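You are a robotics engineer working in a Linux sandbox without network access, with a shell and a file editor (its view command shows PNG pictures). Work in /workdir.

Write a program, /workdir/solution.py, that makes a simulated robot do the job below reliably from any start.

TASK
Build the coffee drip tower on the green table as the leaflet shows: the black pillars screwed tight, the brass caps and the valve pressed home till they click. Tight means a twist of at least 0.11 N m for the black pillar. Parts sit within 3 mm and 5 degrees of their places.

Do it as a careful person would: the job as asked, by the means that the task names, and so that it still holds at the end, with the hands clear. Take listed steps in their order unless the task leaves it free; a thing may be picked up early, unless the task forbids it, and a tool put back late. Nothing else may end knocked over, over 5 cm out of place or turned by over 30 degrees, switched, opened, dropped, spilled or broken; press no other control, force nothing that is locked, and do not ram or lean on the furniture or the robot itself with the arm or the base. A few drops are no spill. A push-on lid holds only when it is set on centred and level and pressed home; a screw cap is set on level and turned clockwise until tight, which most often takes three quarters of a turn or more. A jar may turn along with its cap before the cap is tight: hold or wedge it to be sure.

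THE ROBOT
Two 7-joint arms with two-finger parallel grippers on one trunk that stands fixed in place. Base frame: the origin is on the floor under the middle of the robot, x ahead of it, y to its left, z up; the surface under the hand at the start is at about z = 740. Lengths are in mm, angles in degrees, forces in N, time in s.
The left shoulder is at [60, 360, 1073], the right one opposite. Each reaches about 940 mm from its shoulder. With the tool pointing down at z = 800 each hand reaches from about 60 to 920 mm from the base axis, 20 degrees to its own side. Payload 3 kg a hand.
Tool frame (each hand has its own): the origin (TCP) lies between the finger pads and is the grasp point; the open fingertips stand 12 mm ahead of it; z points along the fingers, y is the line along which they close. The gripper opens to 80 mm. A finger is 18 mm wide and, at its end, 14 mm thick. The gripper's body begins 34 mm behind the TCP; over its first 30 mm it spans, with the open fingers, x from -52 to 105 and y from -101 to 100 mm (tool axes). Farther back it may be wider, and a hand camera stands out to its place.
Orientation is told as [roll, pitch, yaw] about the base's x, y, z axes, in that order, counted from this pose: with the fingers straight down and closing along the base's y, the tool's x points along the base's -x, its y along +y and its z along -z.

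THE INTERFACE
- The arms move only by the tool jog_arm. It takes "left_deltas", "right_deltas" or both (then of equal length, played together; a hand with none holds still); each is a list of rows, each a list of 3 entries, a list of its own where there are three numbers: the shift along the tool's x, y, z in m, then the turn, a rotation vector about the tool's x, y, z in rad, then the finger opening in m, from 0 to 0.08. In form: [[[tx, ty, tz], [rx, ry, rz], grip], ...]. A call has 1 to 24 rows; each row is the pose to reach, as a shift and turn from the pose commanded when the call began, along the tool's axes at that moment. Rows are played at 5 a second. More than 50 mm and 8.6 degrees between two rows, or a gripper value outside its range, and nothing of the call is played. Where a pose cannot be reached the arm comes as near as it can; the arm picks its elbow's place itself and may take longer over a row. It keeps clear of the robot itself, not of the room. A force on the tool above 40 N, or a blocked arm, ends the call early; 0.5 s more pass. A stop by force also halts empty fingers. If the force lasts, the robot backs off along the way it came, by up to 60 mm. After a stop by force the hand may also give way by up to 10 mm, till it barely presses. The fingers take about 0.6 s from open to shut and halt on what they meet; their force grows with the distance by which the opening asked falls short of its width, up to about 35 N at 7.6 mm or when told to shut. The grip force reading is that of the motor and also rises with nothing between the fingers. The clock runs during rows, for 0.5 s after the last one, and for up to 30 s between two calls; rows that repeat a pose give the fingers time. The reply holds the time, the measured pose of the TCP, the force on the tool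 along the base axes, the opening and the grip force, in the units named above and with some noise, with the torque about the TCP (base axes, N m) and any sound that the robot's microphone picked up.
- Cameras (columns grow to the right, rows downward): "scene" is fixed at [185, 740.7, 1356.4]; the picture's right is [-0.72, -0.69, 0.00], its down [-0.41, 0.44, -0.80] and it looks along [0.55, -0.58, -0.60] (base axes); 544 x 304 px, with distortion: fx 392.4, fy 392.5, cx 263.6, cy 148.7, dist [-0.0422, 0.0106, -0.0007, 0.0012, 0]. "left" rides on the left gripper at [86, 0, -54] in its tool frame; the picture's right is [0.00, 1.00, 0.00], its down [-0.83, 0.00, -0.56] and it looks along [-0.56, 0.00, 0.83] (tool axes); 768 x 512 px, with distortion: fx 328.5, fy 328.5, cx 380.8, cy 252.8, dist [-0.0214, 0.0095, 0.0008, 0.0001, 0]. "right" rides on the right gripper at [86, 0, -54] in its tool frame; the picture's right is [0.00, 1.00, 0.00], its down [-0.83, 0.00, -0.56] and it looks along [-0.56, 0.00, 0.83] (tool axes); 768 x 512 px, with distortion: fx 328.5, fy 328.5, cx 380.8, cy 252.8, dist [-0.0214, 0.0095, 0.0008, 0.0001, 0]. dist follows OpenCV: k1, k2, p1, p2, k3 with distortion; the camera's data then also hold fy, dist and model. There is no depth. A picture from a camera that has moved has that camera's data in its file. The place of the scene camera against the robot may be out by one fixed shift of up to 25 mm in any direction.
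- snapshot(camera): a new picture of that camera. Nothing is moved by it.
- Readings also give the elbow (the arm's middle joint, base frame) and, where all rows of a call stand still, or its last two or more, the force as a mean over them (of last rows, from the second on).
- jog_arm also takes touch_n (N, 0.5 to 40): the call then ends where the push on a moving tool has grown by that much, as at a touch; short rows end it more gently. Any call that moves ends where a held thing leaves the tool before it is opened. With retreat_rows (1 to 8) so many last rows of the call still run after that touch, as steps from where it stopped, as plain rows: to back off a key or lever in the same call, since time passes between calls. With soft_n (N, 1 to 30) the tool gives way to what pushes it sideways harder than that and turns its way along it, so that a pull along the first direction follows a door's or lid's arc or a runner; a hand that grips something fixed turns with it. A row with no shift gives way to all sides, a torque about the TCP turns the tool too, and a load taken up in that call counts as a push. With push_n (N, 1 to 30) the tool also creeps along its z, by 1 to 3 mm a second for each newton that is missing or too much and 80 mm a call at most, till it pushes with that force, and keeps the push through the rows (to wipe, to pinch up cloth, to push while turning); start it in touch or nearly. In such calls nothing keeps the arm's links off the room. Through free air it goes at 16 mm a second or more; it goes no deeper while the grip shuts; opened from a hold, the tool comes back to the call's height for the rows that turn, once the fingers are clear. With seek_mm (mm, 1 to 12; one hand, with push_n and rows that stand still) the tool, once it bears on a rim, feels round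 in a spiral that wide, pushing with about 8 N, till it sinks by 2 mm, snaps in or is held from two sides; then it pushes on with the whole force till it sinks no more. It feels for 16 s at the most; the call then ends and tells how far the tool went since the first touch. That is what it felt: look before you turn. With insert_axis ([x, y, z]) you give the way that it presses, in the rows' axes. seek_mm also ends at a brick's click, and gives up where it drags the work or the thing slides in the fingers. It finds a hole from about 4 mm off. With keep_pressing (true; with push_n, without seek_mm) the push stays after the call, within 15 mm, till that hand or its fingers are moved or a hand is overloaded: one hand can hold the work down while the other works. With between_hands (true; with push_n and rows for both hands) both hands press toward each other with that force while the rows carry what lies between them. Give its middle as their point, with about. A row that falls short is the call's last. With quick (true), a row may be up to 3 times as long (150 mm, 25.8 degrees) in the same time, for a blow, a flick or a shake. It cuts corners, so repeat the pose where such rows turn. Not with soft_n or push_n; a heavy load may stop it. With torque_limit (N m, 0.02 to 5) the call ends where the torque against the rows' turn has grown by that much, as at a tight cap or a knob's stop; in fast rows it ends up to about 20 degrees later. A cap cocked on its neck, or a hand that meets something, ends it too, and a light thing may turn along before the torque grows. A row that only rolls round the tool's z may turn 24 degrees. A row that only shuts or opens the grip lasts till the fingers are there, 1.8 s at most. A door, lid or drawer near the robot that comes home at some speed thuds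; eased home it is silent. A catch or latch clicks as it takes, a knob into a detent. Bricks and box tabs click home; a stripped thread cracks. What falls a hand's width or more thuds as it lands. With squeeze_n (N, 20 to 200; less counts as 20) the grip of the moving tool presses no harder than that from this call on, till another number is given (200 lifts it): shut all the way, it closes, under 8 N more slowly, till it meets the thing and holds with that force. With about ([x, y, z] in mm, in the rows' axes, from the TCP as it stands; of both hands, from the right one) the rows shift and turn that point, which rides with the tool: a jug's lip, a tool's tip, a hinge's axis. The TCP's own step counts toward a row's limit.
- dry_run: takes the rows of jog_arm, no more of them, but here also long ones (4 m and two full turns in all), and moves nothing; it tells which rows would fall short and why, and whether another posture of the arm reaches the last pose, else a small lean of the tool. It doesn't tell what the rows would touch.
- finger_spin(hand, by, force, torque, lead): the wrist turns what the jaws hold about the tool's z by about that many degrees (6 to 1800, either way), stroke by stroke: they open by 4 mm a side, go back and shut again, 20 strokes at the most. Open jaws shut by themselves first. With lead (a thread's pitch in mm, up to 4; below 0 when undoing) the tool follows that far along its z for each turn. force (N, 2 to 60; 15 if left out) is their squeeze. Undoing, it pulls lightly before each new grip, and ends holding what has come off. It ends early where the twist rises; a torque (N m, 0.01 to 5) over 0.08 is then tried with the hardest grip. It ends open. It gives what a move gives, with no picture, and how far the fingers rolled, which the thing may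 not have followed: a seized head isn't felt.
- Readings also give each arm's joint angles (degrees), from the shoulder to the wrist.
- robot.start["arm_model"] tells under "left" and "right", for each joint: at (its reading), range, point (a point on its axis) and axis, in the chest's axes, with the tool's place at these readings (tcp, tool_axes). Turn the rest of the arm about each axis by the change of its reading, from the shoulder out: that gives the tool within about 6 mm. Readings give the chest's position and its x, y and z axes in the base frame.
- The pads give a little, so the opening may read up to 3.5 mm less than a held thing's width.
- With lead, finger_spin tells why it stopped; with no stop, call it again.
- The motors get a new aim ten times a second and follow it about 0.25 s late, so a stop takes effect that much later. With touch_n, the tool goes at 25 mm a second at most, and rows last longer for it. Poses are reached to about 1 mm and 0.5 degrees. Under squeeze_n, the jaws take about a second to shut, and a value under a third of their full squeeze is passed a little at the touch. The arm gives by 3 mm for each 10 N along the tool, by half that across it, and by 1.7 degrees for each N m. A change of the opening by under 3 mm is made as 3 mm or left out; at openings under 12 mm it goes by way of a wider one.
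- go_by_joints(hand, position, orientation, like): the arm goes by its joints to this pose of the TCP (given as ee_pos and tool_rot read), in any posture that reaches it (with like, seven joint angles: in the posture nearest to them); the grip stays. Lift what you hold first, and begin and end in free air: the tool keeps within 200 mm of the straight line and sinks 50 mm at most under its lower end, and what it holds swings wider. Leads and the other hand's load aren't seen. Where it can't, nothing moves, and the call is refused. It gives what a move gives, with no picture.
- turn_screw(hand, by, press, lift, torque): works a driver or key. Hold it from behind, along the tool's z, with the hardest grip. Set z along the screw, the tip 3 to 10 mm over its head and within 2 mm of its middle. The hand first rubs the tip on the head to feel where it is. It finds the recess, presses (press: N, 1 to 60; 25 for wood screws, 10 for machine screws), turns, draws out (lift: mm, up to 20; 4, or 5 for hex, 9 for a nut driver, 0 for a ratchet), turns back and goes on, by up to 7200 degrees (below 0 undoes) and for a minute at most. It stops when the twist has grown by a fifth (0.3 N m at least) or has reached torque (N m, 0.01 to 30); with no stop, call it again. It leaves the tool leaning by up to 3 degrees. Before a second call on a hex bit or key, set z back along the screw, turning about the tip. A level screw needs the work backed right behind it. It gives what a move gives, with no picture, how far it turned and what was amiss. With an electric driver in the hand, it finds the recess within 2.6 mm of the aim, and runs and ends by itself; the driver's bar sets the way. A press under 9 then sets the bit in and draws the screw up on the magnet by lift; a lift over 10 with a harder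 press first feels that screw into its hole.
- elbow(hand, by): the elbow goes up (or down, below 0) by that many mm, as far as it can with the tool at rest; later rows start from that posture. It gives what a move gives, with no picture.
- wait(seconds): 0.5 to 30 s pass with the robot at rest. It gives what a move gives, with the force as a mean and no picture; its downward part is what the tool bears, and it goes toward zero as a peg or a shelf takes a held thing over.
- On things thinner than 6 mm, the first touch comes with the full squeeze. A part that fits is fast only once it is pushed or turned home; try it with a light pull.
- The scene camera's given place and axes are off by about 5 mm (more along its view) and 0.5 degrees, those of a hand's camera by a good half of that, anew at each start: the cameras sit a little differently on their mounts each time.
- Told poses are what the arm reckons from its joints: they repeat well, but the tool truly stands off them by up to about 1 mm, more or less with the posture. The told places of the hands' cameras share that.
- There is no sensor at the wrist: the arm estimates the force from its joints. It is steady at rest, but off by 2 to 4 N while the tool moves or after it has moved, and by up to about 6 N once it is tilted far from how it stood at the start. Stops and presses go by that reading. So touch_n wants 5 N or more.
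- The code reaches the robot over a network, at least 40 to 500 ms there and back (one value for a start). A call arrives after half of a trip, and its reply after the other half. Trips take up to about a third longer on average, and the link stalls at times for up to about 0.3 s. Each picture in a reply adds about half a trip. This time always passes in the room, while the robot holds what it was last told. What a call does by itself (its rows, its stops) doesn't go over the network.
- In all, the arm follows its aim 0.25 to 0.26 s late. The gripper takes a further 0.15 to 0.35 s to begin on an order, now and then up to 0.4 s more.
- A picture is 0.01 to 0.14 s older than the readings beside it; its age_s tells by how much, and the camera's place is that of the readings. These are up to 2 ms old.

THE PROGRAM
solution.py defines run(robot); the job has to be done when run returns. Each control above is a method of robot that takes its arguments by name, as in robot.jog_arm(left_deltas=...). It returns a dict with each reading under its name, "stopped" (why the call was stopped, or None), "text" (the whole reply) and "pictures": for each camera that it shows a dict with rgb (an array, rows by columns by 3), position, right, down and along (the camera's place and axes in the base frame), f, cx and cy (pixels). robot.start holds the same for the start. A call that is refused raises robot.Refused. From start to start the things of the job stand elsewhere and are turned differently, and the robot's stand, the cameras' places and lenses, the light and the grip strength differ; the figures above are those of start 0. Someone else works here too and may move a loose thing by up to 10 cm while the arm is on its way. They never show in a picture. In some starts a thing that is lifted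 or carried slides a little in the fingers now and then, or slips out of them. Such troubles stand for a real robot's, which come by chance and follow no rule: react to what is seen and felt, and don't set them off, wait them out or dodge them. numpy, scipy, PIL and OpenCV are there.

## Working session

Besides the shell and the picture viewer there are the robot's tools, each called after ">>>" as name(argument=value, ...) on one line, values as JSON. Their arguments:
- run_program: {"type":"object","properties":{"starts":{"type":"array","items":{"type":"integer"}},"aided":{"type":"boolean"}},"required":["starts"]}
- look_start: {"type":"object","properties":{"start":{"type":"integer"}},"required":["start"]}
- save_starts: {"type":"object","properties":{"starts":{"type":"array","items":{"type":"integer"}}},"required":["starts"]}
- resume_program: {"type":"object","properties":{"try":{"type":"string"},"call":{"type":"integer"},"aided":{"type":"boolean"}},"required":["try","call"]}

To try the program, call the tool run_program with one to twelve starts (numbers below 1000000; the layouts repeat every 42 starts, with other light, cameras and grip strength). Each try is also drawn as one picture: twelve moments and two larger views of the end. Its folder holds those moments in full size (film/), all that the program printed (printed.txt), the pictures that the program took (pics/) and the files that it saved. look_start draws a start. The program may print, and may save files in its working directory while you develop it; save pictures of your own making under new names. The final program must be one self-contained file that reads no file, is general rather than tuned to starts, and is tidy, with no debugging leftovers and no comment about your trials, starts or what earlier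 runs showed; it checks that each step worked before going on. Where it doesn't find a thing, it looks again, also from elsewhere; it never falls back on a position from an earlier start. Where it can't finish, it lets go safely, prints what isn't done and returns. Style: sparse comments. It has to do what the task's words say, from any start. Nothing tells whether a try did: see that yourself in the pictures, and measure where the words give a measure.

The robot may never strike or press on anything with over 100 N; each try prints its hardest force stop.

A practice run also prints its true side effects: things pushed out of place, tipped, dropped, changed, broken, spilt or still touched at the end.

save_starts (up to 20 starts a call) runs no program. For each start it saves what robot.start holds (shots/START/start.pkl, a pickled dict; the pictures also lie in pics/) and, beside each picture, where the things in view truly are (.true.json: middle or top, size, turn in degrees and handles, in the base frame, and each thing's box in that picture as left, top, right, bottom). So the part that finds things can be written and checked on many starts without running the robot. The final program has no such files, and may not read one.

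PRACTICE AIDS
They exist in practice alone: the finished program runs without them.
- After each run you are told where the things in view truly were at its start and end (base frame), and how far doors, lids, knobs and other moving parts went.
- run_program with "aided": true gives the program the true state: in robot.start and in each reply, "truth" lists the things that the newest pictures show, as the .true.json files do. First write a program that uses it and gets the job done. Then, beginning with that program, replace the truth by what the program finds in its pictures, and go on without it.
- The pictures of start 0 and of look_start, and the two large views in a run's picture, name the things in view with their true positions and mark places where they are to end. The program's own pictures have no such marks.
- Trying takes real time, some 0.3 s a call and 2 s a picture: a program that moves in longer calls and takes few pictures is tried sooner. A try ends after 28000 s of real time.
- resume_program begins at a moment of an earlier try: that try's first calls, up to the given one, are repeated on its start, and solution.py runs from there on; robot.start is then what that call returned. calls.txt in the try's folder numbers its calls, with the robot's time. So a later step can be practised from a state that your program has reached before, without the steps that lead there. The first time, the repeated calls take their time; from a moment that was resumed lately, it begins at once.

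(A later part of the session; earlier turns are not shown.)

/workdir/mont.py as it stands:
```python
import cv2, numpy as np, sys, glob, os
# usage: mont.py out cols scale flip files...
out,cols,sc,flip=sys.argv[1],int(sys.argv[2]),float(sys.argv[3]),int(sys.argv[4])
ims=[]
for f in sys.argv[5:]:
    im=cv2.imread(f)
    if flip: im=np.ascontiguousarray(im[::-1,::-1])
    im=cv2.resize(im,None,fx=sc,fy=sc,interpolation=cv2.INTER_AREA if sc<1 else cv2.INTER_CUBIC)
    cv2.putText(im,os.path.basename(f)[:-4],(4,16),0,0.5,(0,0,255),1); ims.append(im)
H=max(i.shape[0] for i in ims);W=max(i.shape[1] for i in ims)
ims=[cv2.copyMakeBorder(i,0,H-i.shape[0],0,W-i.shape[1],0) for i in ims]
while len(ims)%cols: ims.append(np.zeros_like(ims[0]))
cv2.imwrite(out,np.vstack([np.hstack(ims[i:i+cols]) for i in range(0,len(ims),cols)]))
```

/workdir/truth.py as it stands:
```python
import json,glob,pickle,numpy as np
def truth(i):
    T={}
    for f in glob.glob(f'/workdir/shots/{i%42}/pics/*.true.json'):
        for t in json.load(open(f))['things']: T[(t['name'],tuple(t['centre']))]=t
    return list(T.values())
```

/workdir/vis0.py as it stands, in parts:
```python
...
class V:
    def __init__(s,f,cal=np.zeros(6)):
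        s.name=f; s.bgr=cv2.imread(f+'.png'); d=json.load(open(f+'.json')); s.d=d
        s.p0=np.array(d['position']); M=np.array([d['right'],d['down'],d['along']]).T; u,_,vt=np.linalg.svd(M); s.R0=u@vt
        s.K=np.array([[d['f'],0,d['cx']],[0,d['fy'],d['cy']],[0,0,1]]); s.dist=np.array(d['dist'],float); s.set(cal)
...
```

View /workdir/tmp/m.png

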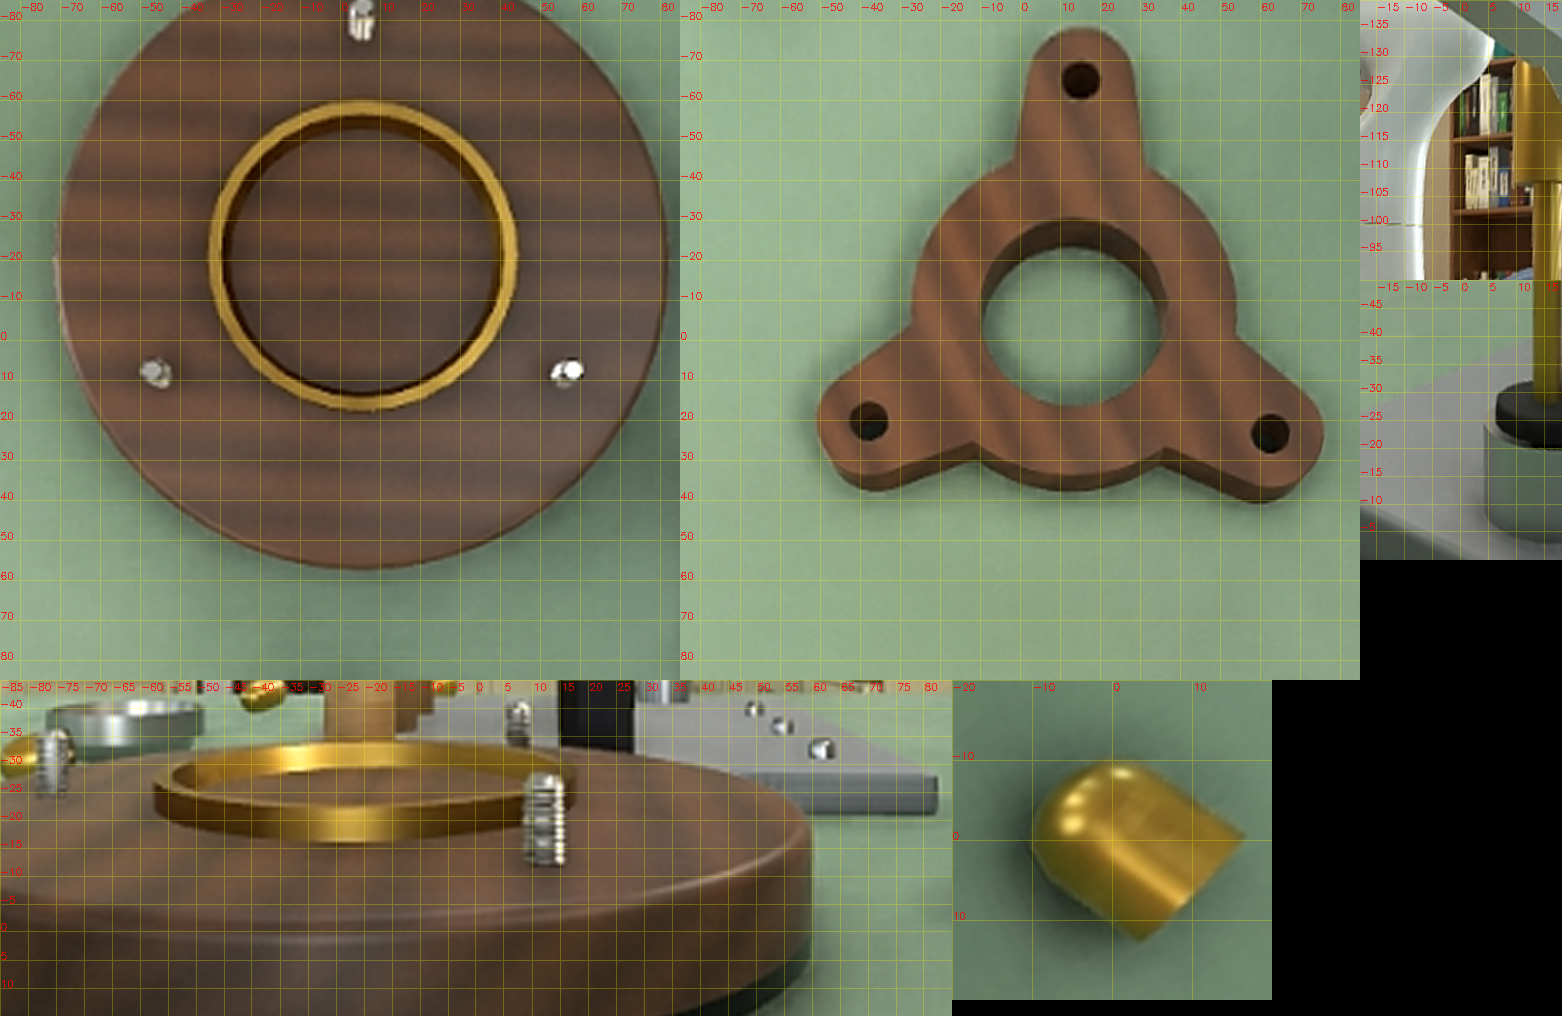

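```bash
mkdir -p /workdir/src; cd /workdir; cat > src/10_head.py <<'E'
"""Builds the coffee drip tower. Lengths are in mm and angles in degrees, base frame, unless said otherwise."""
import itertools
import math

import cv2
import numpy as np
from scipy.optimize import least_squares
from scipy.spatial.transform import Rotation

HANDS = ("left", "right")
TABLE = 740.0
X, Y, Z = np.eye(3)
DOWN = np.diag([-1.0, 1.0, -1.0])
LENS = np.array([86.2, 0.0, -54.1])
GAZE = np.array([-0.562, 0.0, 0.827])
MOUNT = np.array([Y, np.cross(GAZE, Y), GAZE]).T


class Trouble(Exception):
    """A step did not work."""


def unit(v):
    v = np.asarray(v, float)
    return v / np.maximum(np.linalg.norm(v, axis=-1, keepdims=True), 1e-9)


def dist(a, b):
    return float(np.linalg.norm(np.asarray(a, float) - b))


def turn(vector):
    return Rotation.from_rotvec(vector, degrees=True).as_matrix()


def turn_of(matrix):
    return Rotation.from_matrix(matrix).as_rotvec(degrees=True)


def heading(angle):
    return np.array([math.cos(math.radians(angle)), math.sin(math.radians(angle)), 0.0])


def bearing(v):
    return math.degrees(math.atan2(v[1], v[0]))


def wrap(angle, period=360.0):
    return (angle + period / 2) % period - period / 2


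def angle_between(a, b):
    return math.degrees(math.acos(float(np.clip(unit(a) @ unit(b), -1, 1))))


def tool(yaw, lean=0.0):
    """Fingers down, camera looking toward yaw; a lean swings the fingertips that way."""
    return turn(Z * yaw) @ turn(Y * -lean) @ DOWN


class Pose:
    def __init__(self, p, R=None):
        self.p = np.array(p, float)
        self.R = np.eye(3) if R is None else np.array(R, float)

    def __matmul__(self, other):
        return Pose(self.p + self.R @ other.p, self.R @ other.R)

    def __call__(self, points):
        return np.asarray(points, float) @ self.R.T + self.p

    def inv(self):
        return Pose(-self.R.T @ self.p, self.R.T)

    def shifted(self, by):
        return Pose(self.p + by, self.R)

    @property
    def axis(self):
        return self.R[:, 2]

    @property
    def yaw(self):
        return bearing(self.R[:, 0])


def upright(p, yaw=0.0):
    return Pose(p, turn(Z * yaw))


E
cat > src/20_vision.py <<'E'
# ---------------------------------------------------------------- pictures

class View:
    """A hand camera's picture; fix is the camera's true pose in the frame of its told pose."""

    def __init__(self, picture, gap, fix):
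        self.rgb = np.ascontiguousarray(picture["rgb"], np.uint8)
        u, _, vt = np.linalg.svd(np.array([picture[k] for k in ("right", "down", "along")], float).T)
        self.told = Pose(picture["position"], u @ vt)
        self.K = np.array([[picture["f"], 0, picture["cx"]], [0, picture.get("fy", picture["f"]), picture["cy"]], [0, 0, 1]])
        self.lens = np.array(picture.get("dist", np.zeros(5)), float)
        self.tool = self.told @ Pose(LENS, MOUNT).inv()
        self.gap = gap
        self.correct(fix)
        self._tensor = self._colours = None

    def correct(self, fix):
        self.cam = self.told @ fix
        self._clear = None

    def project(self, points):
        q = (np.asarray(points, float) - self.cam.p) @ self.cam.R
        depth = np.maximum(q[..., 2], 1.0)
        x, y = np.clip(q[..., 0] / depth, -3, 3), np.clip(q[..., 1] / depth, -3, 3)
        k1, k2, p1, p2, k3 = self.lens
        r = x * x + y * y
        radial = 1 + r * (k1 + r * (k2 + r * k3))
        u = self.K[0, 0] * (x * radial + 2 * p1 * x * y + p2 * (r + 2 * x * x)) + self.K[0, 2]
        v = self.K[1, 1] * (y * radial + p1 * (r + 2 * y * y) + 2 * p2 * x * y) + self.K[1, 2]
        return np.where(q[..., 2:] > 1, np.stack([u, v], -1), -1e3)

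    def rays(self, pixels):
        flat = cv2.undistortPoints(np.asarray(pixels, float).reshape(-1, 1, 2), self.K, self.lens)[:, 0]
        return unit(np.c_[flat, np.ones(len(flat))]) @ self.cam.R.T

    def on_plane(self, pixels, z):
        rays = self.rays(pixels)
        return self.cam.p + rays * ((z - self.cam.p[2]) / np.minimum(rays[:, 2:], -1e-3))

    @property
    def clear(self):
        """1 where the hand's own fingers do not hide the scene."""
        if self._clear is None:
            mask = np.ones(self.rgb.shape[:2], np.uint8)
            for side in (-1, 1):
                for near, far in zip(FINGER, FINGER[1:]):
                    corners = [(x * w, side * (self.gap / 2 + y), z) for z, w, *ys in (near, far) for y in ys for x in (-1, 1)]
                    cv2.fillConvexPoly(mask, cv2.convexHull(self.project(self.tool(corners)).astype(np.int32)), 0)
            mask[int(self.project(self.tool([17, 0, -34]))[1]):] = 0
            self._clear = cv2.erode(mask, np.ones((9, 9), np.uint8), borderValue=0)
        return self._clear

    def pick(self, image, pixels):
        h, w = image.shape[:2]
        cols, rows = np.rint(pixels[..., 0]).astype(int), np.rint(pixels[..., 1]).astype(int)
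        return image[np.clip(rows, 0, h - 1), np.clip(cols, 0, w - 1)]

    def sees(self, pixels):
        return self.pick(self.clear, pixels) > 0

    def edge(self, pixels, normals):
        """Strength, 0 to 1, of colour edges that run across these normals; pixels is (n, m, 2), normals (n, 2)."""
        if self._tensor is None:
            image = np.log(cv2.GaussianBlur(self.rgb.astype(np.float32), (0, 0), 0.8) + 30)
            grey = image.mean(2, keepdims=True)
            image = np.concatenate([grey, 1.2 * (image - grey)], 2)
            gx, gy = (cv2.Scharr(image, -1, a, 1 - a) / 32 for a in (1, 0))
            self._tensor = np.dstack([(gx * gx).sum(2), (gx * gy).sum(2), (gy * gy).sum(2)])
        maps = pixels.astype(np.float32)
        t = cv2.remap(self._tensor, maps[..., 0], maps[..., 1], cv2.INTER_CUBIC)
        nx, ny = normals[:, :1], normals[:, 1:]
        across = np.maximum(t[..., 0] * nx * nx + 2 * t[..., 1] * nx * ny + t[..., 2] * ny * ny, 0)
        along = np.maximum(t[..., 0] + t[..., 2] - across, 0)
        strength = np.maximum(np.sqrt(across) - 0.8 * np.sqrt(along), 0)
        return strength / (strength + 0.025)


# z, half width, and inner and outer face beyond the half gap
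FINGER = ((12.5, 9, 0, 14), (-5, 9.5, 0, 14), (-6, 9.5, 7, 15), (-22, 10.5, 12, 26), (-35, 11, 10, 26))


# ---------------------------------------------------------------- outlines of the parts

class Outline:
    """Sharp edges, plus the flanks of round pieces, whose outline depends on the eye."""

    def __init__(self):
        self.points, self.tangents, self.facing = (np.zeros((0, 3)) for _ in range(3))
        self.flanks = np.zeros((0, 5))

    def _add(self, points, tangents, facing):
        self.points = np.vstack([self.points, points])
        self.tangents = np.vstack([self.tangents, np.broadcast_to(tangents, points.shape)])
        self.facing = np.vstack([self.facing, np.broadcast_to(facing, points.shape)])
        return self

    def circle(self, r, z, side=0, up=0, at=(0, 0), arc=(0, 360)):
        """side and up give the normal of the face that has to be in view: outward (or inward, below 0) and along z."""
        count = max(4, int(math.radians(arc[1] - arc[0]) * r ** 0.6 * 1.3))
        a = np.radians(arc[0] + (np.arange(count) + 0.5) / count * (arc[1] - arc[0]))
        out = np.stack([np.cos(a), np.sin(a), 0 * a], 1)
        return self._add(out * r + [*at, z], np.cross(Z, out), out * side + Z * up)

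    def line(self, a, b, facing=(0, 0, 0), step=4):
        count = max(2, int(dist(a, b) / step))
        return self._add(np.linspace(a, b, 2 * count + 1)[1::2], unit(np.subtract(b, a)), np.array(facing, float))

    def flank(self, r, z0, z1, r1=None, at=(0, 0), step=3):
        r1 = r if r1 is None else r1
        share = np.linspace(0, 1, 2 * max(2, int((z1 - z0) / step)) + 1)[1::2]
        rows = [(*at, z0 + (z1 - z0) * s, r + (r1 - r) * s, (r1 - r) / (z1 - z0)) for s in share]
        self.flanks = np.vstack([self.flanks, rows])
        return self

    def join(self, other, pose):
        self._add(pose(other.points), other.tangents @ pose.R.T, other.facing @ pose.R.T)
        self.flanks = np.vstack([self.flanks, np.c_[pose(other.flanks[:, :3]), other.flanks[:, 3:]]])
        return self

    def seen_from(self, eye):
        shown = (np.sum(self.facing * unit(eye - self.points), 1) > 0.05) | ~self.facing.any(1)
        points, tangents = [self.points[shown]], [self.tangents[shown]]
        to_eye = eye - self.flanks[:, :3]
        reach = (self.flanks[:, 3] + self.flanks[:, 4] * to_eye[:, 2]) / np.maximum(np.hypot(*to_eye[:, :2].T), 1e-6)
        flanks, to_eye, reach = (a[abs(reach) < 0.95] for a in (self.flanks, to_eye, reach))
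        for side in (-1, 1):
            a = np.arctan2(to_eye[:, 1], to_eye[:, 0]) + side * np.arccos(reach)
            out = np.stack([np.cos(a), np.sin(a), 0 * a], 1)
            points.append(flanks[:, :3] + out * flanks[:, 3:4])
            tangents.append(unit(Z + out * flanks[:, 4:]))
        return np.vstack(points), np.vstack(tangents)


def trace(view, outline, pose, hidden=None):
    """The outline's points in view: in the part's frame, as pixels, and the outline's normals there."""
    points, tangents = outline.seen_from(pose.inv()(view.cam.p))
    pixels = view.project(pose(points))
    run = view.project(pose(points + 0.5 * tangents)) - pixels
    keep = view.sees(pixels) & (np.linalg.norm(run, axis=1) > 0.03)
    if hidden is not None:
        keep &= ~hidden(view.cam.p, pose(points))
    return points[keep], pixels[keep], unit(run[keep][:, ::-1] * [1, -1])


def match(views, outline, pose, shifts=np.zeros((1, 3)), hidden=None):
    """Mean edge strength along the outline, for each shift of the part."""
    total, count = np.zeros(len(shifts)), 0
    for view in views:
        points, _, normals = trace(view, outline, pose, hidden)
        if len(points):
            pixels = view.project(pose(points)[:, None] + shifts)
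            total += (view.edge(pixels, normals) * view.sees(pixels)).sum(0)
            count += len(points)
    return total / max(count, 16)


def edge_targets(view, outline, pose, width, hidden=None):
    """For each outline point, the nearest strong edge along its normal, and a weight."""
    points, pixels, normals = trace(view, outline, pose, hidden)
    if not len(points):
        return points, normals, np.zeros(0), np.zeros(0)
    steps = np.arange(-width - 0.5, width + 0.51, 0.25)
    strength = view.edge(pixels[:, None] + normals[:, None] * steps[:, None], normals)
    inner = strength[:, 1:-1]
    peaks = inner * ((inner >= strength[:, :-2]) & (inner > strength[:, 2:])) * np.exp(-0.5 * (steps[1:-1] / (1.2 * width)) ** 2)
    best = peaks.argmax(1) + 1
    near = np.clip(best[:, None] + np.arange(-3, 4), 0, len(steps) - 1)
    raw = np.take_along_axis(strength / (1.0001 - strength), near, 1)
    raw = np.maximum(raw - 0.7 * raw[:, 3:4], 0) + 1e-9
    offset = (raw * steps[near]).sum(1) / raw.sum(1)
    weight = np.clip((peaks.max(1) - 0.15) / 0.4, 0, 1)
    return points, normals, np.sum(pixels * normals, 1) + offset, weight


def settle(misfit, x, weight, spread, scale):
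    """Robust least squares with a weak pull of each unknown toward zero."""
    x, pull = np.array(x, float), np.diag(1 / np.asarray(spread, float) ** 2)
    for _ in range(4):
        r = misfit(x)
        J = np.stack([(misfit(x + 0.01 * e) - r) / 0.01 for e in np.eye(len(x))], 1)
        w = weight / (1 + (r / scale) ** 2)
        x = x - np.linalg.solve(J.T @ (J * w[:, None]) + pull, J.T @ (w * r) + pull @ x)
    return x


def refine(views, outline, placed, spread, hidden=None, widths=(3, 2, 1.5, 1.5)):
    """Fits the pose placed(x), from x = 0, to the edges in the views."""
    x = np.zeros(len(spread))
    for width in widths:
        data = [(view, *edge_targets(view, outline, placed(x), width, hidden)) for view in views]

        def misfit(y):
            pose = placed(y)
            return np.concatenate([np.sum(v.project(pose(p)) * n, 1) - goal for v, p, n, goal, _ in data])

        x = settle(misfit, x, np.concatenate([d[4] for d in data]), spread, 0.35 * width)
    return placed(x)


def grid(reach, step, a=X, b=Y):
    ticks = np.arange(-int(reach / step), int(reach / step) + 1) * step
    return (ticks[:, None, None] * a + ticks[None, :, None] * b).reshape(-1, 3)


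def locate(views, outline, guess, reach, yaws=(0,), step=1.0, hidden=None):
    """Finds a part that rests like guess within reach of it; gives its pose and how well it matches."""
    shifts = grid(reach, step)
    turned = [Pose(guess.p, turn(Z * yaw) @ guess.R) for yaw in yaws]
    scores = np.array([match(views, outline, pose, shifts, hidden) for pose in turned])
    i, j = np.unravel_index(scores.argmax(), scores.shape)
    start = turned[i].shifted(shifts[j])
    pose = refine(views, outline, lambda x: Pose(start.p + [x[0], x[1], 0], turn(Z * x[2]) @ start.R),
                  (5, 5, 10 if len(yaws) > 1 else 1e-3), hidden)
    return pose, float(match(views, outline, pose, hidden=hidden)[0])


E
cat > dev.py <<'E'
import glob,json,os,sys,pickle,time
exec(''.join(open(f).read() for f in sorted(glob.glob('/workdir/src/*.py'))))
np.set_printoptions(precision=2,suppress=True,linewidth=170)
def fix_of(c): return Pose(c[:3],Rotation.from_rotvec(c[3:]).as_matrix())
def load(f,fix=None,gap=80):
    f=f[:-4] if f.endswith('.png') else f
    d=json.load(open(f+'.json')); d['rgb']=cv2.imread(f+'.png')[...,::-1]
    v=View(d,gap,fix or Pose(np.zeros(3))); v.name=f; return v
def L0(run,n):
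    f=glob.glob(f'/workdir/runs/{run}_start0/pics/{n}_*.png')[0]; h='left' if 'left' in f else 'right'
    return load(f,fix_of(np.load(f'/workdir/tmp/cal0_{h}.npy')))
def show(view,outline,pose,size=360,hidden=None,pad=12,text=''):
    _,px,n=trace(view,outline,pose,hidden)
    if not len(px): px=view.project(pose.p[None])
    c=(px.min(0)+px.max(0))/2; w=(px.max(0)-px.min(0)).max()+2*pad; s=size/w
    M=np.array([[-s,0,size/2+s*c[0]],[0,-s,size/2+s*c[1]]])
    im=cv2.warpAffine(np.ascontiguousarray(view.rgb[...,::-1]),M,(size,size),flags=cv2.INTER_CUBIC)
    for p in px@M[:,:2].T+M[:,2]: cv2.circle(im,(int(p[0]*8),int(p[1]*8)),8,(255,0,255),-1,cv2.LINE_AA,3)
    cv2.putText(im,text,(3,12),0,0.42,(0,0,255),1)
    return im
def sheet(ims,cols,out='/workdir/tmp/m.png'):
    ims=list(ims); H=max(i.shape[0] for i in ims);W=max(i.shape[1] for i in ims)
    ims=[cv2.copyMakeBorder(i,0,H-i.shape[0],0,W-i.shape[1],0) for i in ims]
    while len(ims)%cols: ims.append(np.zeros_like(ims[0]))
    cv2.imwrite(out,np.vstack([np.hstack(ims[i:i+cols]) for i in range(0,len(ims),cols)]))
E
cat > tmp/dims.py <<'E'
exec(open('/workdir/dev.py').read())
def fitdims(views,build,d0,p0,yaw=0,hidden=None,free_yaw=True,reach=6):
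    pose,sc=locate(views,build(*d0),upright(p0,yaw),reach,yaws=(-4,0,4) if free_yaw else (0,))
    d=np.array(d0,float); x=np.r_[pose.p[:2],pose.yaw,d]
    def geo(x): return upright([x[0],x[1],p0[2]],x[2]),x[3:]
    for w in (2.5,2,1.5,1.5,1.5):
        ps,d=geo(x); o=build(*d); A=[];R=[];W=[]
        for v in views:
            P,n,goal,wt=edge_targets(v,o,ps,w,hidden)
            if not len(P): continue
            def f(y):
                ps2,d2=geo(y); Q,_=build(*d2).seen_from(ps2.inv()(v.cam.p)); Q=Q[np.linalg.norm(Q[None]-P[:,None],axis=2).argmin(1)]
                return np.sum(v.project(ps2(Q))*n,1)-goal
            r=f(x); J=np.stack([(f(x+1e-4*e)-r)/1e-4 for e in np.eye(len(x))],1); ok=(abs(J)<20).all(1)
            A.append(J[ok]);R.append(r[ok]);W.append(wt[ok])
        A=np.vstack(A);R=np.concatenate(R);W=np.concatenate(W)
        x=x+settle(lambda y:R+A@y,0*x,W,np.ones(len(x))*2,0.5)
    ps,d=geo(x); print(build.__name__,ps.p,round(ps.yaw,2),d,'rms',np.median(abs(R[W>0.3])).round(2),'match',match(views,build(*d),ps)); return build(*d),ps
ims=[]
def go(ns,*a,**k):
    vs=[L0(*n.split(':')) if ':' in n else L0('006',n) for n in ns.split()]; o,p=fitdims(vs,*a,**k); ims.extend(show(v,o,p,300) for v in (vs[0],vs[-1]))
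def base(R,zt,ri,ro,zr,rs,zs,rr):
    o=Outline().circle(R,zt,side=-1,up=0.0).circle(ri,zr).circle(ro,zr)
    for k in range(3):
        at=heading(120*k)[:2]*rs; o.flank(rr,24,32,at=at).circle(rr,zs,side=-1,at=at)
    return o
go('007 010 014 021 024 028 031 035 106 110 113 120 124 127',base,(76,21,35,38,27,58,34,3),[681,110,740],-1)
def ring(ri,ro,rh,rl,rs,z,w):
    o=Outline().circle(ri,z)
    for k in range(3):
        l=Outline().circle(rh,z,at=(rs,0)).circle(rl,z,at=(rs,0),arc=(-80,80)).circle(ro,z,arc=(26,94))
        for s in(-1,1): l.line([39,s*w,z],[58,s*(rl+0.2),z])
        o.join(l,upright([0,0,0],120*k))
    return o
go('092 096 082 050',ring,(23.3,41,4.8,13,58,10,16.2),[501,262,740],-2)
def carafe(ro,ri,z,zb0,zb1,rb,zb,rn): return Outline().circle(ro,z).circle(ri,z).circle(rn,zb0,side=1).circle(rn,zb1,side=1).flank(rb,2,13).flank(rb,16,44,r1=rn+1).circle(rb-1,zb,side=1).flank(rn,49,66)
go('040 043 050 068 047',carafe,(24,21,68,47,60,32,0,24),[637,487,740],free_yaw=False)
def glass(ro,ri,z,zb0,zb1): return Outline().circle(ro,z).circle(ri,z).circle(ro,zb0,side=1).circle(ro,zb1,side=1).flank(ro,14,66)
go('050 054 040 068 057',glass,(28,25,68,55,64),[631,380,740],free_yaw=False)
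def tank(ro,ri,z,z0,z1): return Outline().circle(ro,z).circle(ri,z).flank(ro,14,76).circle(ro,z0,side=1).circle(ro,z1,side=1)
go('061 064 054 068',tank,(28,25,78,30,60),[738,415,740],free_yaw=False)
def cover(ro,ri,z,z0,zs): return Outline().circle(ro,zs,side=-1).circle(ri,z).flank(ro,7,15).circle(ro,z0,side=1)
go('082 085 007 035 007:030',cover,(28,7.3,17,6,16),[535,118,740],free_yaw=False)
def spreader(ro,ri,z,z0): return Outline().circle(ro,z).circle(ri,z).flank(ro,7,15).circle(ro,z0,side=1)
go('171 174 005:059 007:043',spreader,(28,26,17,5),[790,-100,740],free_yaw=False)
def filt(rd,zd,rk,z0,z1,rs): return Outline().circle(rd,zd,side=-1).circle(rd,0,side=1).flank(rk,39,52).circle(rk,z1,side=-1).circle(rk,z0,side=1).flank(rs,12,32)
go('071 075 035 007:024',filt,(18,2,6.5,38,53,2),[796,178,740],free_yaw=False)
def valve(rk,z0,z1,rs,rp,zp,rc,zc): return Outline().flank(rk,109,128).circle(rk,z0,side=1).circle(rk-1.5,z1,side=-1).flank(rs,35,100).circle(rp,zp).circle(rc,zc,side=1)
go('145 131 141 005:049 007:049',valve,(6.5,107,130,2.3,9,29,11,24),[565,-187,740],free_yaw=False,reach=14)
sheet(ims,6)
E
python3 tmp/dims.py
```

```text
base [679.67 109.46 740.  ] 0.02 [77.51 21.36 34.64 38.14 28.26 58.13 33.91  2.92] rms 0.33 match [0.87]
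ring [501.1  260.73 740.  ] -1.81 [23.51 40.77  4.63 13.25 57.98 10.1  16.28] rms 0.23 match [0.85]
carafe [636.83 486.19 740.  ] -0.0 [23.76 20.91 68.46 48.39 61.92 32.75  3.42 23.93] rms 0.23 match [0.79]
glass [630.93 379.8  740.  ] -0.0 [27.81 24.78 68.37 56.01 66.13] rms 0.3 match [0.6]
tank [738.04 414.35 740.  ] 0.0 [27.89 24.95 78.21 33.87 64.24] rms 0.32 match [0.68]
cover [534.7  117.91 740.  ] -0.0 [27.68  7.14 17.63  7.47 17.01] rms 0.3 match [0.84]
spreader [ 789.3  -101.36  740.  ] 0.0 [28.12 25.71 16.36  6.85] rms 0.16 match [0.79]
filt [796.19 177.97 740.  ] -0.0 [17.28  3.72  6.15 39.27 51.73  1.78] rms 0.29 match [0.77]
valve [ 579.19 -172.17  740.  ] 0.0 [  5.7  107.05 129.38   2.1    9.07  28.99  11.29  27.21] rms 0.28 match [0.77]
```

View /workdir/tmp/m.png

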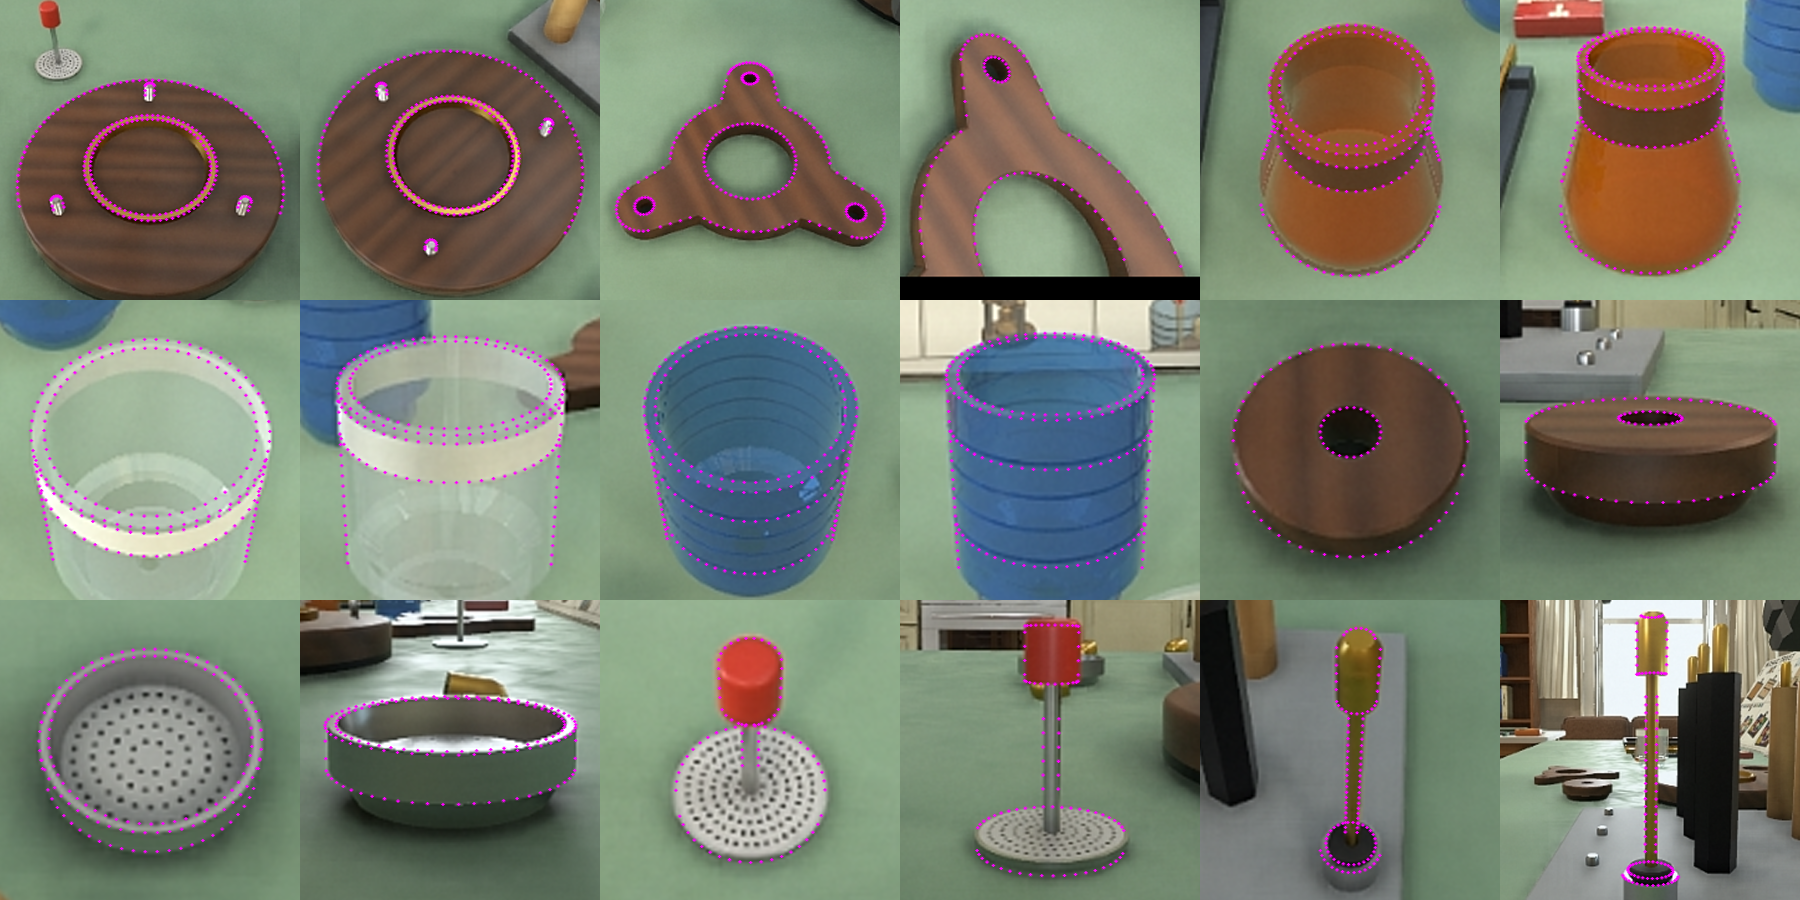

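```bash
cd /workdir
cat > src/30_arm.py <<'E'
# ---------------------------------------------------------------- the arms

def between(a, b, share):
    return Pose(a.p + (b.p - a.p) * share, a.R @ turn(turn_of(a.R.T @ b.R) * share))


def steps_to(a, b, shift=45.0, twist=8.0):
    count = max(1, math.ceil(dist(a.p, b.p) / shift), math.ceil(np.linalg.norm(turn_of(a.R.T @ b.R)) / twist))
    return [between(a, b, (i + 1) / count) for i in range(count)]


class Arm:
    def __init__(self, robot, name, state):
        self.robot, self.name, self.state = robot, name, state
        self.opening = min(80.0, self.gap)
        self.fix = Pose(np.zeros(3))

    @property
    def pose(self):
        rpy = Rotation.from_euler("xyz", self.state[self.name + "_tool_rot"], degrees=True)
        return Pose(self.state[self.name + "_ee_pos"], rpy.as_matrix() @ DOWN)

    @property
    def gap(self):
        return float(self.state[self.name + "_finger_gap"])

    @property
    def force(self):
        return np.array(self.state[self.name + "_ft_force"], float)

    @property
    def joints(self):
        return np.array(self.state[self.name + "_joint angles"], float)

    def call(self, control, **arguments):
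        reply = getattr(self.robot, control)(**arguments)
        self.state.update(reply)
        return reply

    def rows(self, poses):
        back = self.pose.inv()
        moves = [back @ pose for pose in poses]
        return [[(m.p / 1000).tolist(), np.radians(turn_of(m.R)).tolist(), self.opening / 1000] for m in moves]

    def jog(self, poses, **options):
        return self.call("jog_arm", **{self.name + "_deltas": self.rows(poses)}, **options)

    def move(self, *stations, shift=45.0, **options):
        poses = []
        for a, b in zip((self.pose, *stations), stations):
            poses += steps_to(a, b, shift)
        for i in range(0, len(poses), 24):
            reply = self.jog(poses[i:i + 24], **options)
            if reply["stopped"]:
                break
        return reply

    def grip(self, opening, rows=2, **options):
        self.opening = float(opening)
        return self.jog([self.pose] * rows, **options)

    def look(self):
        return View(self.robot.snapshot(camera=self.name)["pictures"][self.name], self.gap, self.fix)


E
cat > mk.sh <<'E'
#!/bin/bash
# mk.sh [experiment.py]: build solution.py
cd /workdir; cat src/*.py "$@" > solution.py; python3 -m py_compile solution.py
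E
chmod +x mk.sh; mkdir -p exp; cat > exp/e1.py <<'E'
np.set_printoptions(precision=2,suppress=True,linewidth=170)
def brief(r,h):
    skip=('chest','left' if h=='right' else 'right',h+'_elbow',h+'_joint',h+' joints')
    print('   ',' | '.join(l.replace(h+'_','') for l in r['text'].split('\n') if not l.startswith(skip)))
def run(robot):
    st=dict(robot.start); a=Arm(robot,'right',st); l=Arm(robot,'left',st)
    l.move(Pose([450,400,1050],tool(0)))
    for T in (Pose([625,-14,950],tool(20)),Pose([625,-14,920],tool(20))):
        for i in range(5):
            a.move(T); print(a.pose.p-T.p,turn_of(a.pose.R@T.R.T))
        for i in range(2):
            a.call('wait',seconds=0.5); print('w',a.pose.p-T.p,turn_of(a.pose.R@T.R.T))
    a.grip(36)
    T=Pose([625,-14,900],tool(26)); a.move(T); a.move(T); a.look()
    T=Pose([625,-14,850],tool(26)); a.move(T,shift=15); brief(a.move(T),'right'); a.look()
    brief(a.grip(0,4),'right'); a.look()
    brief(a.move(T.shifted(Z*60),shift=15),'right'); a.look()
E
./mk.sh exp/e1.py
```

```text
(no output)
```

>>> run_program(starts=[0], aided=true)

```text
start 0: the program ran to its end; ended at 26 s after 26 calls; force stops 0; side effects: ct leg1 is still touched; picture: runs/008_start0/film.png
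truly, at the start (base frame, mm): beech pillar middle [695.0, -19.0, 811.0], turned -94.0 degrees; beech pillar middle [691.0, -74.0, 811.0], turned -94.0 degrees; beech pillar middle [688.0, -128.0, 811.0], turned -94.0 degrees; walnut ring middle [494.0, 274.0, 745.0], turned 28.0 degrees; walnut ring middle [801.0, 288.0, 745.0], turned -92.0 degrees; amber carafe middle [637.0, 487.0, 774.0], turned -18.0 degrees; grounds glass middle [631.0, 380.0, 774.0], turned 113.0 degrees; blue drip tank middle [738.0, 415.0, 779.0], turned 90.0 degrees; stem filter middle [796.0, 178.0, 766.0], turned -166.0 degrees; drip spreader middle [790.0, -100.0, 748.0], turned -30.0 degrees; tank cover middle [535.0, 118.0, 748.0], turned -176.0 degrees; black pillar middle [625.0, -14.0, 814.0], turned -94.0 degrees; brass cap middle [768.0, -244.0, 748.0], turned 59.0 degrees; black pillar middle [622.0, -69.0, 814.0], turned -94.0 degrees; brass cap middle [683.0, -278.0, 748.0], turned 47.0 degrees; black pillar middle [618.0, -124.0, 814.0], turned -94.0 degrees
truly, at the end (base frame, mm): beech pillar middle [695.0, -19.0, 811.0], turned -94.0 degrees; beech pillar middle [691.0, -74.0, 811.0], turned -94.0 degrees; beech pillar middle [688.0, -128.0, 811.0], turned -94.0 degrees; walnut ring middle [494.0, 274.0, 745.0], turned 28.0 degrees; walnut ring middle [801.0, 288.0, 745.0], turned -92.0 degrees; amber carafe middle [637.0, 487.0, 774.0], turned -18.0 degrees; grounds glass middle [631.0, 380.0, 774.0], turned 113.0 degrees; blue drip tank middle [738.0, 415.0, 779.0], turned 90.0 degrees; stem filter middle [796.0, 178.0, 766.0], turned -166.0 degrees; drip spreader middle [790.0, -100.0, 748.0], turned -30.0 degrees; tank cover middle [535.0, 118.0, 748.0],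 turned -176.0 degrees; black pillar middle [626.0, -14.0, 874.0], turned -93.0 degrees; brass cap middle [768.0, -244.0, 748.0], turned 59.0 degrees; black pillar middle [622.0, -69.0, 814.0], turned -94.0 degrees; black pillar middle [618.0, -124.0, 814.0], turned -94.0 degrees; brass cap middle [798.0, -34.0, 748.0], turned 6.0 degrees
[-0.7  0.6 -0.9] [ 0.06  0.13 -0.1 ]
[ 0.5 -0.2  1. ] [ 0.09  0.03 -0.1 ]
[-0.4 -0.1 -0.2] [-0.15 -0.16  0.3 ]
[ 0.   0.  -0.1] [-0.15 -0.16  0.2 ]
[ 0.1 -0.1  0.8] [ 0.25  0.2  -0.3 ]
w [ 0.1 -0.1  0.8] [ 0.25  0.2  -0.3 ]
w [ 0.1 -0.1  0.8] [ 0.25  0.2  -0.3 ]
[ 0.1 -0.1  0.1] [-0.15 -0.16 -0.2 ]
[ 0.3  0.1 -0.3] [0.25 0.2  0.1 ]
[ 0.3  0.2 -0.2] [-0.15 -0.16  0.1 ]
[-0.4 -0.5 -0.1] [-0.15 -0.16  0.1 ]
[ 0.1  0.6 -0.1] [0.25 0.2  0.1 ]
w [0.2 0.5 0. ] [0.25 0.2  0.1 ]
w [0.2 0.5 0. ] [0.25 0.2  0.1 ]
    clock: 21.4 | ee_pos: [624.8, -13.6, 850.0] | tool_rot: [-0.1, 0.1, 26.0] | ft_force: [0.6, 0.6, 1.1] | ft_torque: [-0.2, 0.05, -0.07] | finger_gap: 36.2 | gripper_force: 0.0
    clock: 23.5 | ee_pos: [625.1, -14.3, 849.8] | tool_rot: [0.0, -0.3, 25.6] | ft_force: [1.3, 0.6, 1.0] | mean force: [1.1, 0.68, 0.77] | ft_torque: [-0.08, 0.14, -0.02] | finger_gap: 21.1 | gripper_force: 35.1
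    clock: 25.4 | ee_pos: [625.3, -14.5, 909.7] | tool_rot: [0.4, 0.3, 26.1] | ft_force: [-0.2, 1.0, -1.1] | ft_torque: [-0.27, -0.12, 0.03] | finger_gap: 21.1 | gripper_force: 35.3
```

```bash
cd /workdir; cat > exp/util.py <<'E'
np.set_printoptions(precision=2,suppress=True,linewidth=170)
def brief(r,h,tag=''):
    skip=('chest','left' if h=='right' else 'right',h+'_elbow',h+'_joint',h+' joints',h+'_ft_force')
    print(tag,' | '.join(l.replace(h+'_','') for l in r['text'].split('\n') if not l.startswith(skip)),'F',r.get(h+'_ft_force'))
    return r
def tr(r,name,near):
    T=[t for t in r['truth'] if name in t['name']]
    if T:
        t=min(T,key=lambda t:dist(t['centre'][:2],np.array(near[:2]))); print('   truth',t['centre'],t['yaw'],t['tilt'],t['foot_top_z'])
B=np.array([679.7,109.5,0])
E
cat > exp/e2.py <<'E'
def run(robot):
    st=dict(robot.start); a=Arm(robot,'right',st); l=Arm(robot,'left',st)
    l.move(Pose([450,400,1050],tool(0)))
    for k,(src,off) in enumerate((([625,-14],[0,0,0]),([621.5,-69],[1.5,0,0]),([618,-124],[0,2.5,0]))):
        a.opening=36
        T=Pose([*src,900],tool(-4)); a.move(T.shifted(Z*50),T)
        T=Pose([*src,849],tool(-4)); a.move(T,shift=15)
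        brief(a.grip(0,4),'right','grip')
        a.move(T.shifted(Z*140),shift=25)
        S=B+heading([120,0,240][k])*58+off
        T=Pose(S+Z*(774+97+5),tool(-4)); a.move(T.shifted(Z*113),T.shifted(Z*20),T); a.look()
        if k==0:
            brief(a.move(T.shifted(-Z*20),touch_n=6),'right','touch'); tr(robot.snapshot(camera='right'),'black',S)
        else:
            brief(a.jog([a.pose]*3,push_n=10,seek_mm=4),'right','seek'); tr(robot.snapshot(camera='right'),'black',S)
        for i in range(3):
            r=brief(a.call('finger_spin',hand='right',by=720,force=25,torque=0.16,lead=1.5),'right','spin'); tr(robot.snapshot(camera='right'),'black',S)
            if 'twist' in r['text']: break
        a.grip(36)
        a.move(a.pose.shifted(Z*100))
E
./mk.sh exp/util.py exp/e2.py
```

```text
(no output)
```

>>> run_program(starts=[0], aided=true)

```text
start 0: the program ran to its end; ended at 322 s after 47 calls; force stops 0; side effects: none; picture: runs/009_start0/film.png
truly, at the start (base frame, mm): beech pillar middle [695.0, -19.0, 811.0], turned -94.0 degrees; beech pillar middle [691.0, -74.0, 811.0], turned -94.0 degrees; beech pillar middle [688.0, -128.0, 811.0], turned -94.0 degrees; walnut ring middle [494.0, 274.0, 745.0], turned 28.0 degrees; walnut ring middle [801.0, 288.0, 745.0], turned -92.0 degrees; amber carafe middle [637.0, 487.0, 774.0], turned -18.0 degrees; grounds glass middle [631.0, 380.0, 774.0], turned 113.0 degrees; blue drip tank middle [738.0, 415.0, 779.0], turned 90.0 degrees; stem filter middle [796.0, 178.0, 766.0], turned -166.0 degrees; drip spreader middle [790.0, -100.0, 748.0], turned -30.0 degrees; tank cover middle [535.0, 118.0, 748.0], turned -176.0 degrees; black pillar middle [625.0, -14.0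, 814.0], turned -94.0 degrees; brass cap middle [768.0, -244.0, 748.0], turned 59.0 degrees; black pillar middle [622.0, -69.0, 814.0], turned -94.0 degrees; brass cap middle [683.0, -278.0, 748.0], turned 47.0 degrees; black pillar middle [618.0, -124.0, 814.0], turned -94.0 degrees
truly, at the end (base frame, mm): beech pillar middle [695.0, -19.0, 811.0], turned -94.0 degrees; beech pillar middle [691.0, -74.0, 811.0], turned -94.0 degrees; beech pillar middle [688.0, -129.0, 811.0], turned -94.0 degrees; walnut ring middle [494.0, 274.0, 745.0], turned 28.0 degrees; walnut ring middle [801.0, 288.0, 745.0], turned -92.0 degrees; amber carafe middle [637.0, 487.0, 774.0], turned -18.0 degrees; grounds glass middle [631.0, 380.0, 774.0], turned 113.0 degrees; blue drip tank middle [738.0, 415.0, 779.0], turned 90.0 degrees; stem filter middle [796.0, 178.0, 766.0], turned -166.0 degrees; drip spreader middle [790.0, -100.0, 748.0], turned -30.0 degrees; tank cover middle [535.0, 118.0, 748.0], turned -176.0 degrees; black pillar middle [657.0, 156.0, 825.0], turned -99.0 degrees; black pillar middle [713.0, 67.0, 825.0], turned -165.0 degrees; brass cap middle [683.0, -278.0, 748.0], turned 47.0 degrees; black pillar middle [638.0, 58.0, 825.0], turned -108.0 degrees; brass cap middle [798.0, -34.0, 748.0], turned 6.0 degrees
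812.0, 936.0]
spin clock: 165.7 | ee_pos: [722.0, 84.3, 906.0] | tool_rot: [-0.3, 0.2, 116.0] | mean force: [0.54, 1.49, 0.1] | ft_torque: [-0.17, 0.13, -0.01] | finger_gap: 0.0 | gripper_force: 23.3 | fingers rolled: 60.0 | strokes: 1 | stopped: the grip shut on nothing F [0.5, 1.5, 0.1]
   truth [722.0, 84.0, 825.0] -154.0 0 [763.0, 887.0]
spin clock: 168.1 | ee_pos: [722.0, 84.3, 906.0] | tool_rot: [-0.3, 0.2, 116.0] | mean force: [0.53, 1.46, 0.1] | ft_torque: [-0.18, 0.14, -0.02] | finger_gap: 0.0 | gripper_force: 22.9 | fingers rolled: 0.0 | strokes: 0 | stopped: the jaws are shut, and hold nothing F [0.6, 1.5, 0.1]
   truth [722.0, 84.0, 825.0] -154.0 0 [763.0, 887.0]
spin clock: 170.5 | ee_pos: [722.0, 84.3, 906.0] | tool_rot: [-0.3, 0.2, 116.0] | mean force: [0.56, 1.44, 0.11] | ft_torque: [-0.16, 0.15, -0.02] | finger_gap: 0.0 | gripper_force: 22.8 | fingers rolled: 0.0 | strokes: 0 | stopped: the jaws are shut, and hold nothing F [0.6, 1.4, 0.1]
   truth [722.0, 84.0, 825.0] -154.0 0 [763.0, 887.0]
grip clock: 181.3 | ee_pos: [618.2, -123.4, 849.7] | tool_rot: [0.1, 0.0, -4.1] | mean force: [2.13, 1.45, 1.83] | ft_torque: [-0.31, 0.3, -0.18] | finger_gap: 18.7 | gripper_force: 34.9 F [2.1, 1.6, 1.8]
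seek clock: 195.5 | ee_pos: [643.2, 52.0, 864.8] | tool_rot: [-0.2, -0.1, -5.6] | mean force: [2.17, 1.26, 6.35] | ft_torque: [-0.49, 0.45, -0.28] | finger_gap: 18.7 | gripper_force: 35.0 | the right tool went since the first touch: [-6.6, -9.2, -0.1] F [7.4, -6.9, 9.5]
   truth [643.0, 52.0, 829.0] -96.0 0 [767.0, 891.0]
spin clock: 245.6 | ee_pos: [637.7, 58.1, 861.4] | tool_rot: [0.6, 0.0, -5.6] | mean force: [2.16, 0.47, -0.04] | ft_torque: [-0.04, 0.19, -0.14] | finger_gap: 29.8 | gripper_force: 0.0 | fingers rolled: 720.0 | strokes: 5 F [2.1, 0.5, 0.0]
   truth [638.0, 58.0, 827.0] -36.0 0 [765.0, 889.0]
spin clock: 296.3 | ee_pos: [638.3, 57.9, 860.0] | tool_rot: [0.8, -0.4, -6.2] | mean force: [1.61, 0.89, 0.35] | ft_torque: [-0.14, 0.23, 0.05] | finger_gap: 29.8 | gripper_force: 0.1 | fingers rolled: 720.0 | strokes: 5 F [1.7, 0.9, 0.4]
   truth [638.0, 58.0, 825.0] -36.0 0 [763.0, 887.0]
spin clock: 319.5 | ee_pos: [637.9, 57.1, 859.6] | tool_rot: [-0.1, -1.1, 102.2] | mean force: [0.51, 1.73, 1.24] | ft_torque: [-0.45, 0.02, -0.23] | finger_gap: 29.8 | gripper_force: 0.0 | fingers rolled: 64.0 | strokes: 3 | stopped: the twist at the wrist rose to the torque asked for F [0.6, 1.7, 1.3]
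   truth [638.0, 58.0, 825.0] -108.0 0 [763.0, 887.0]
```

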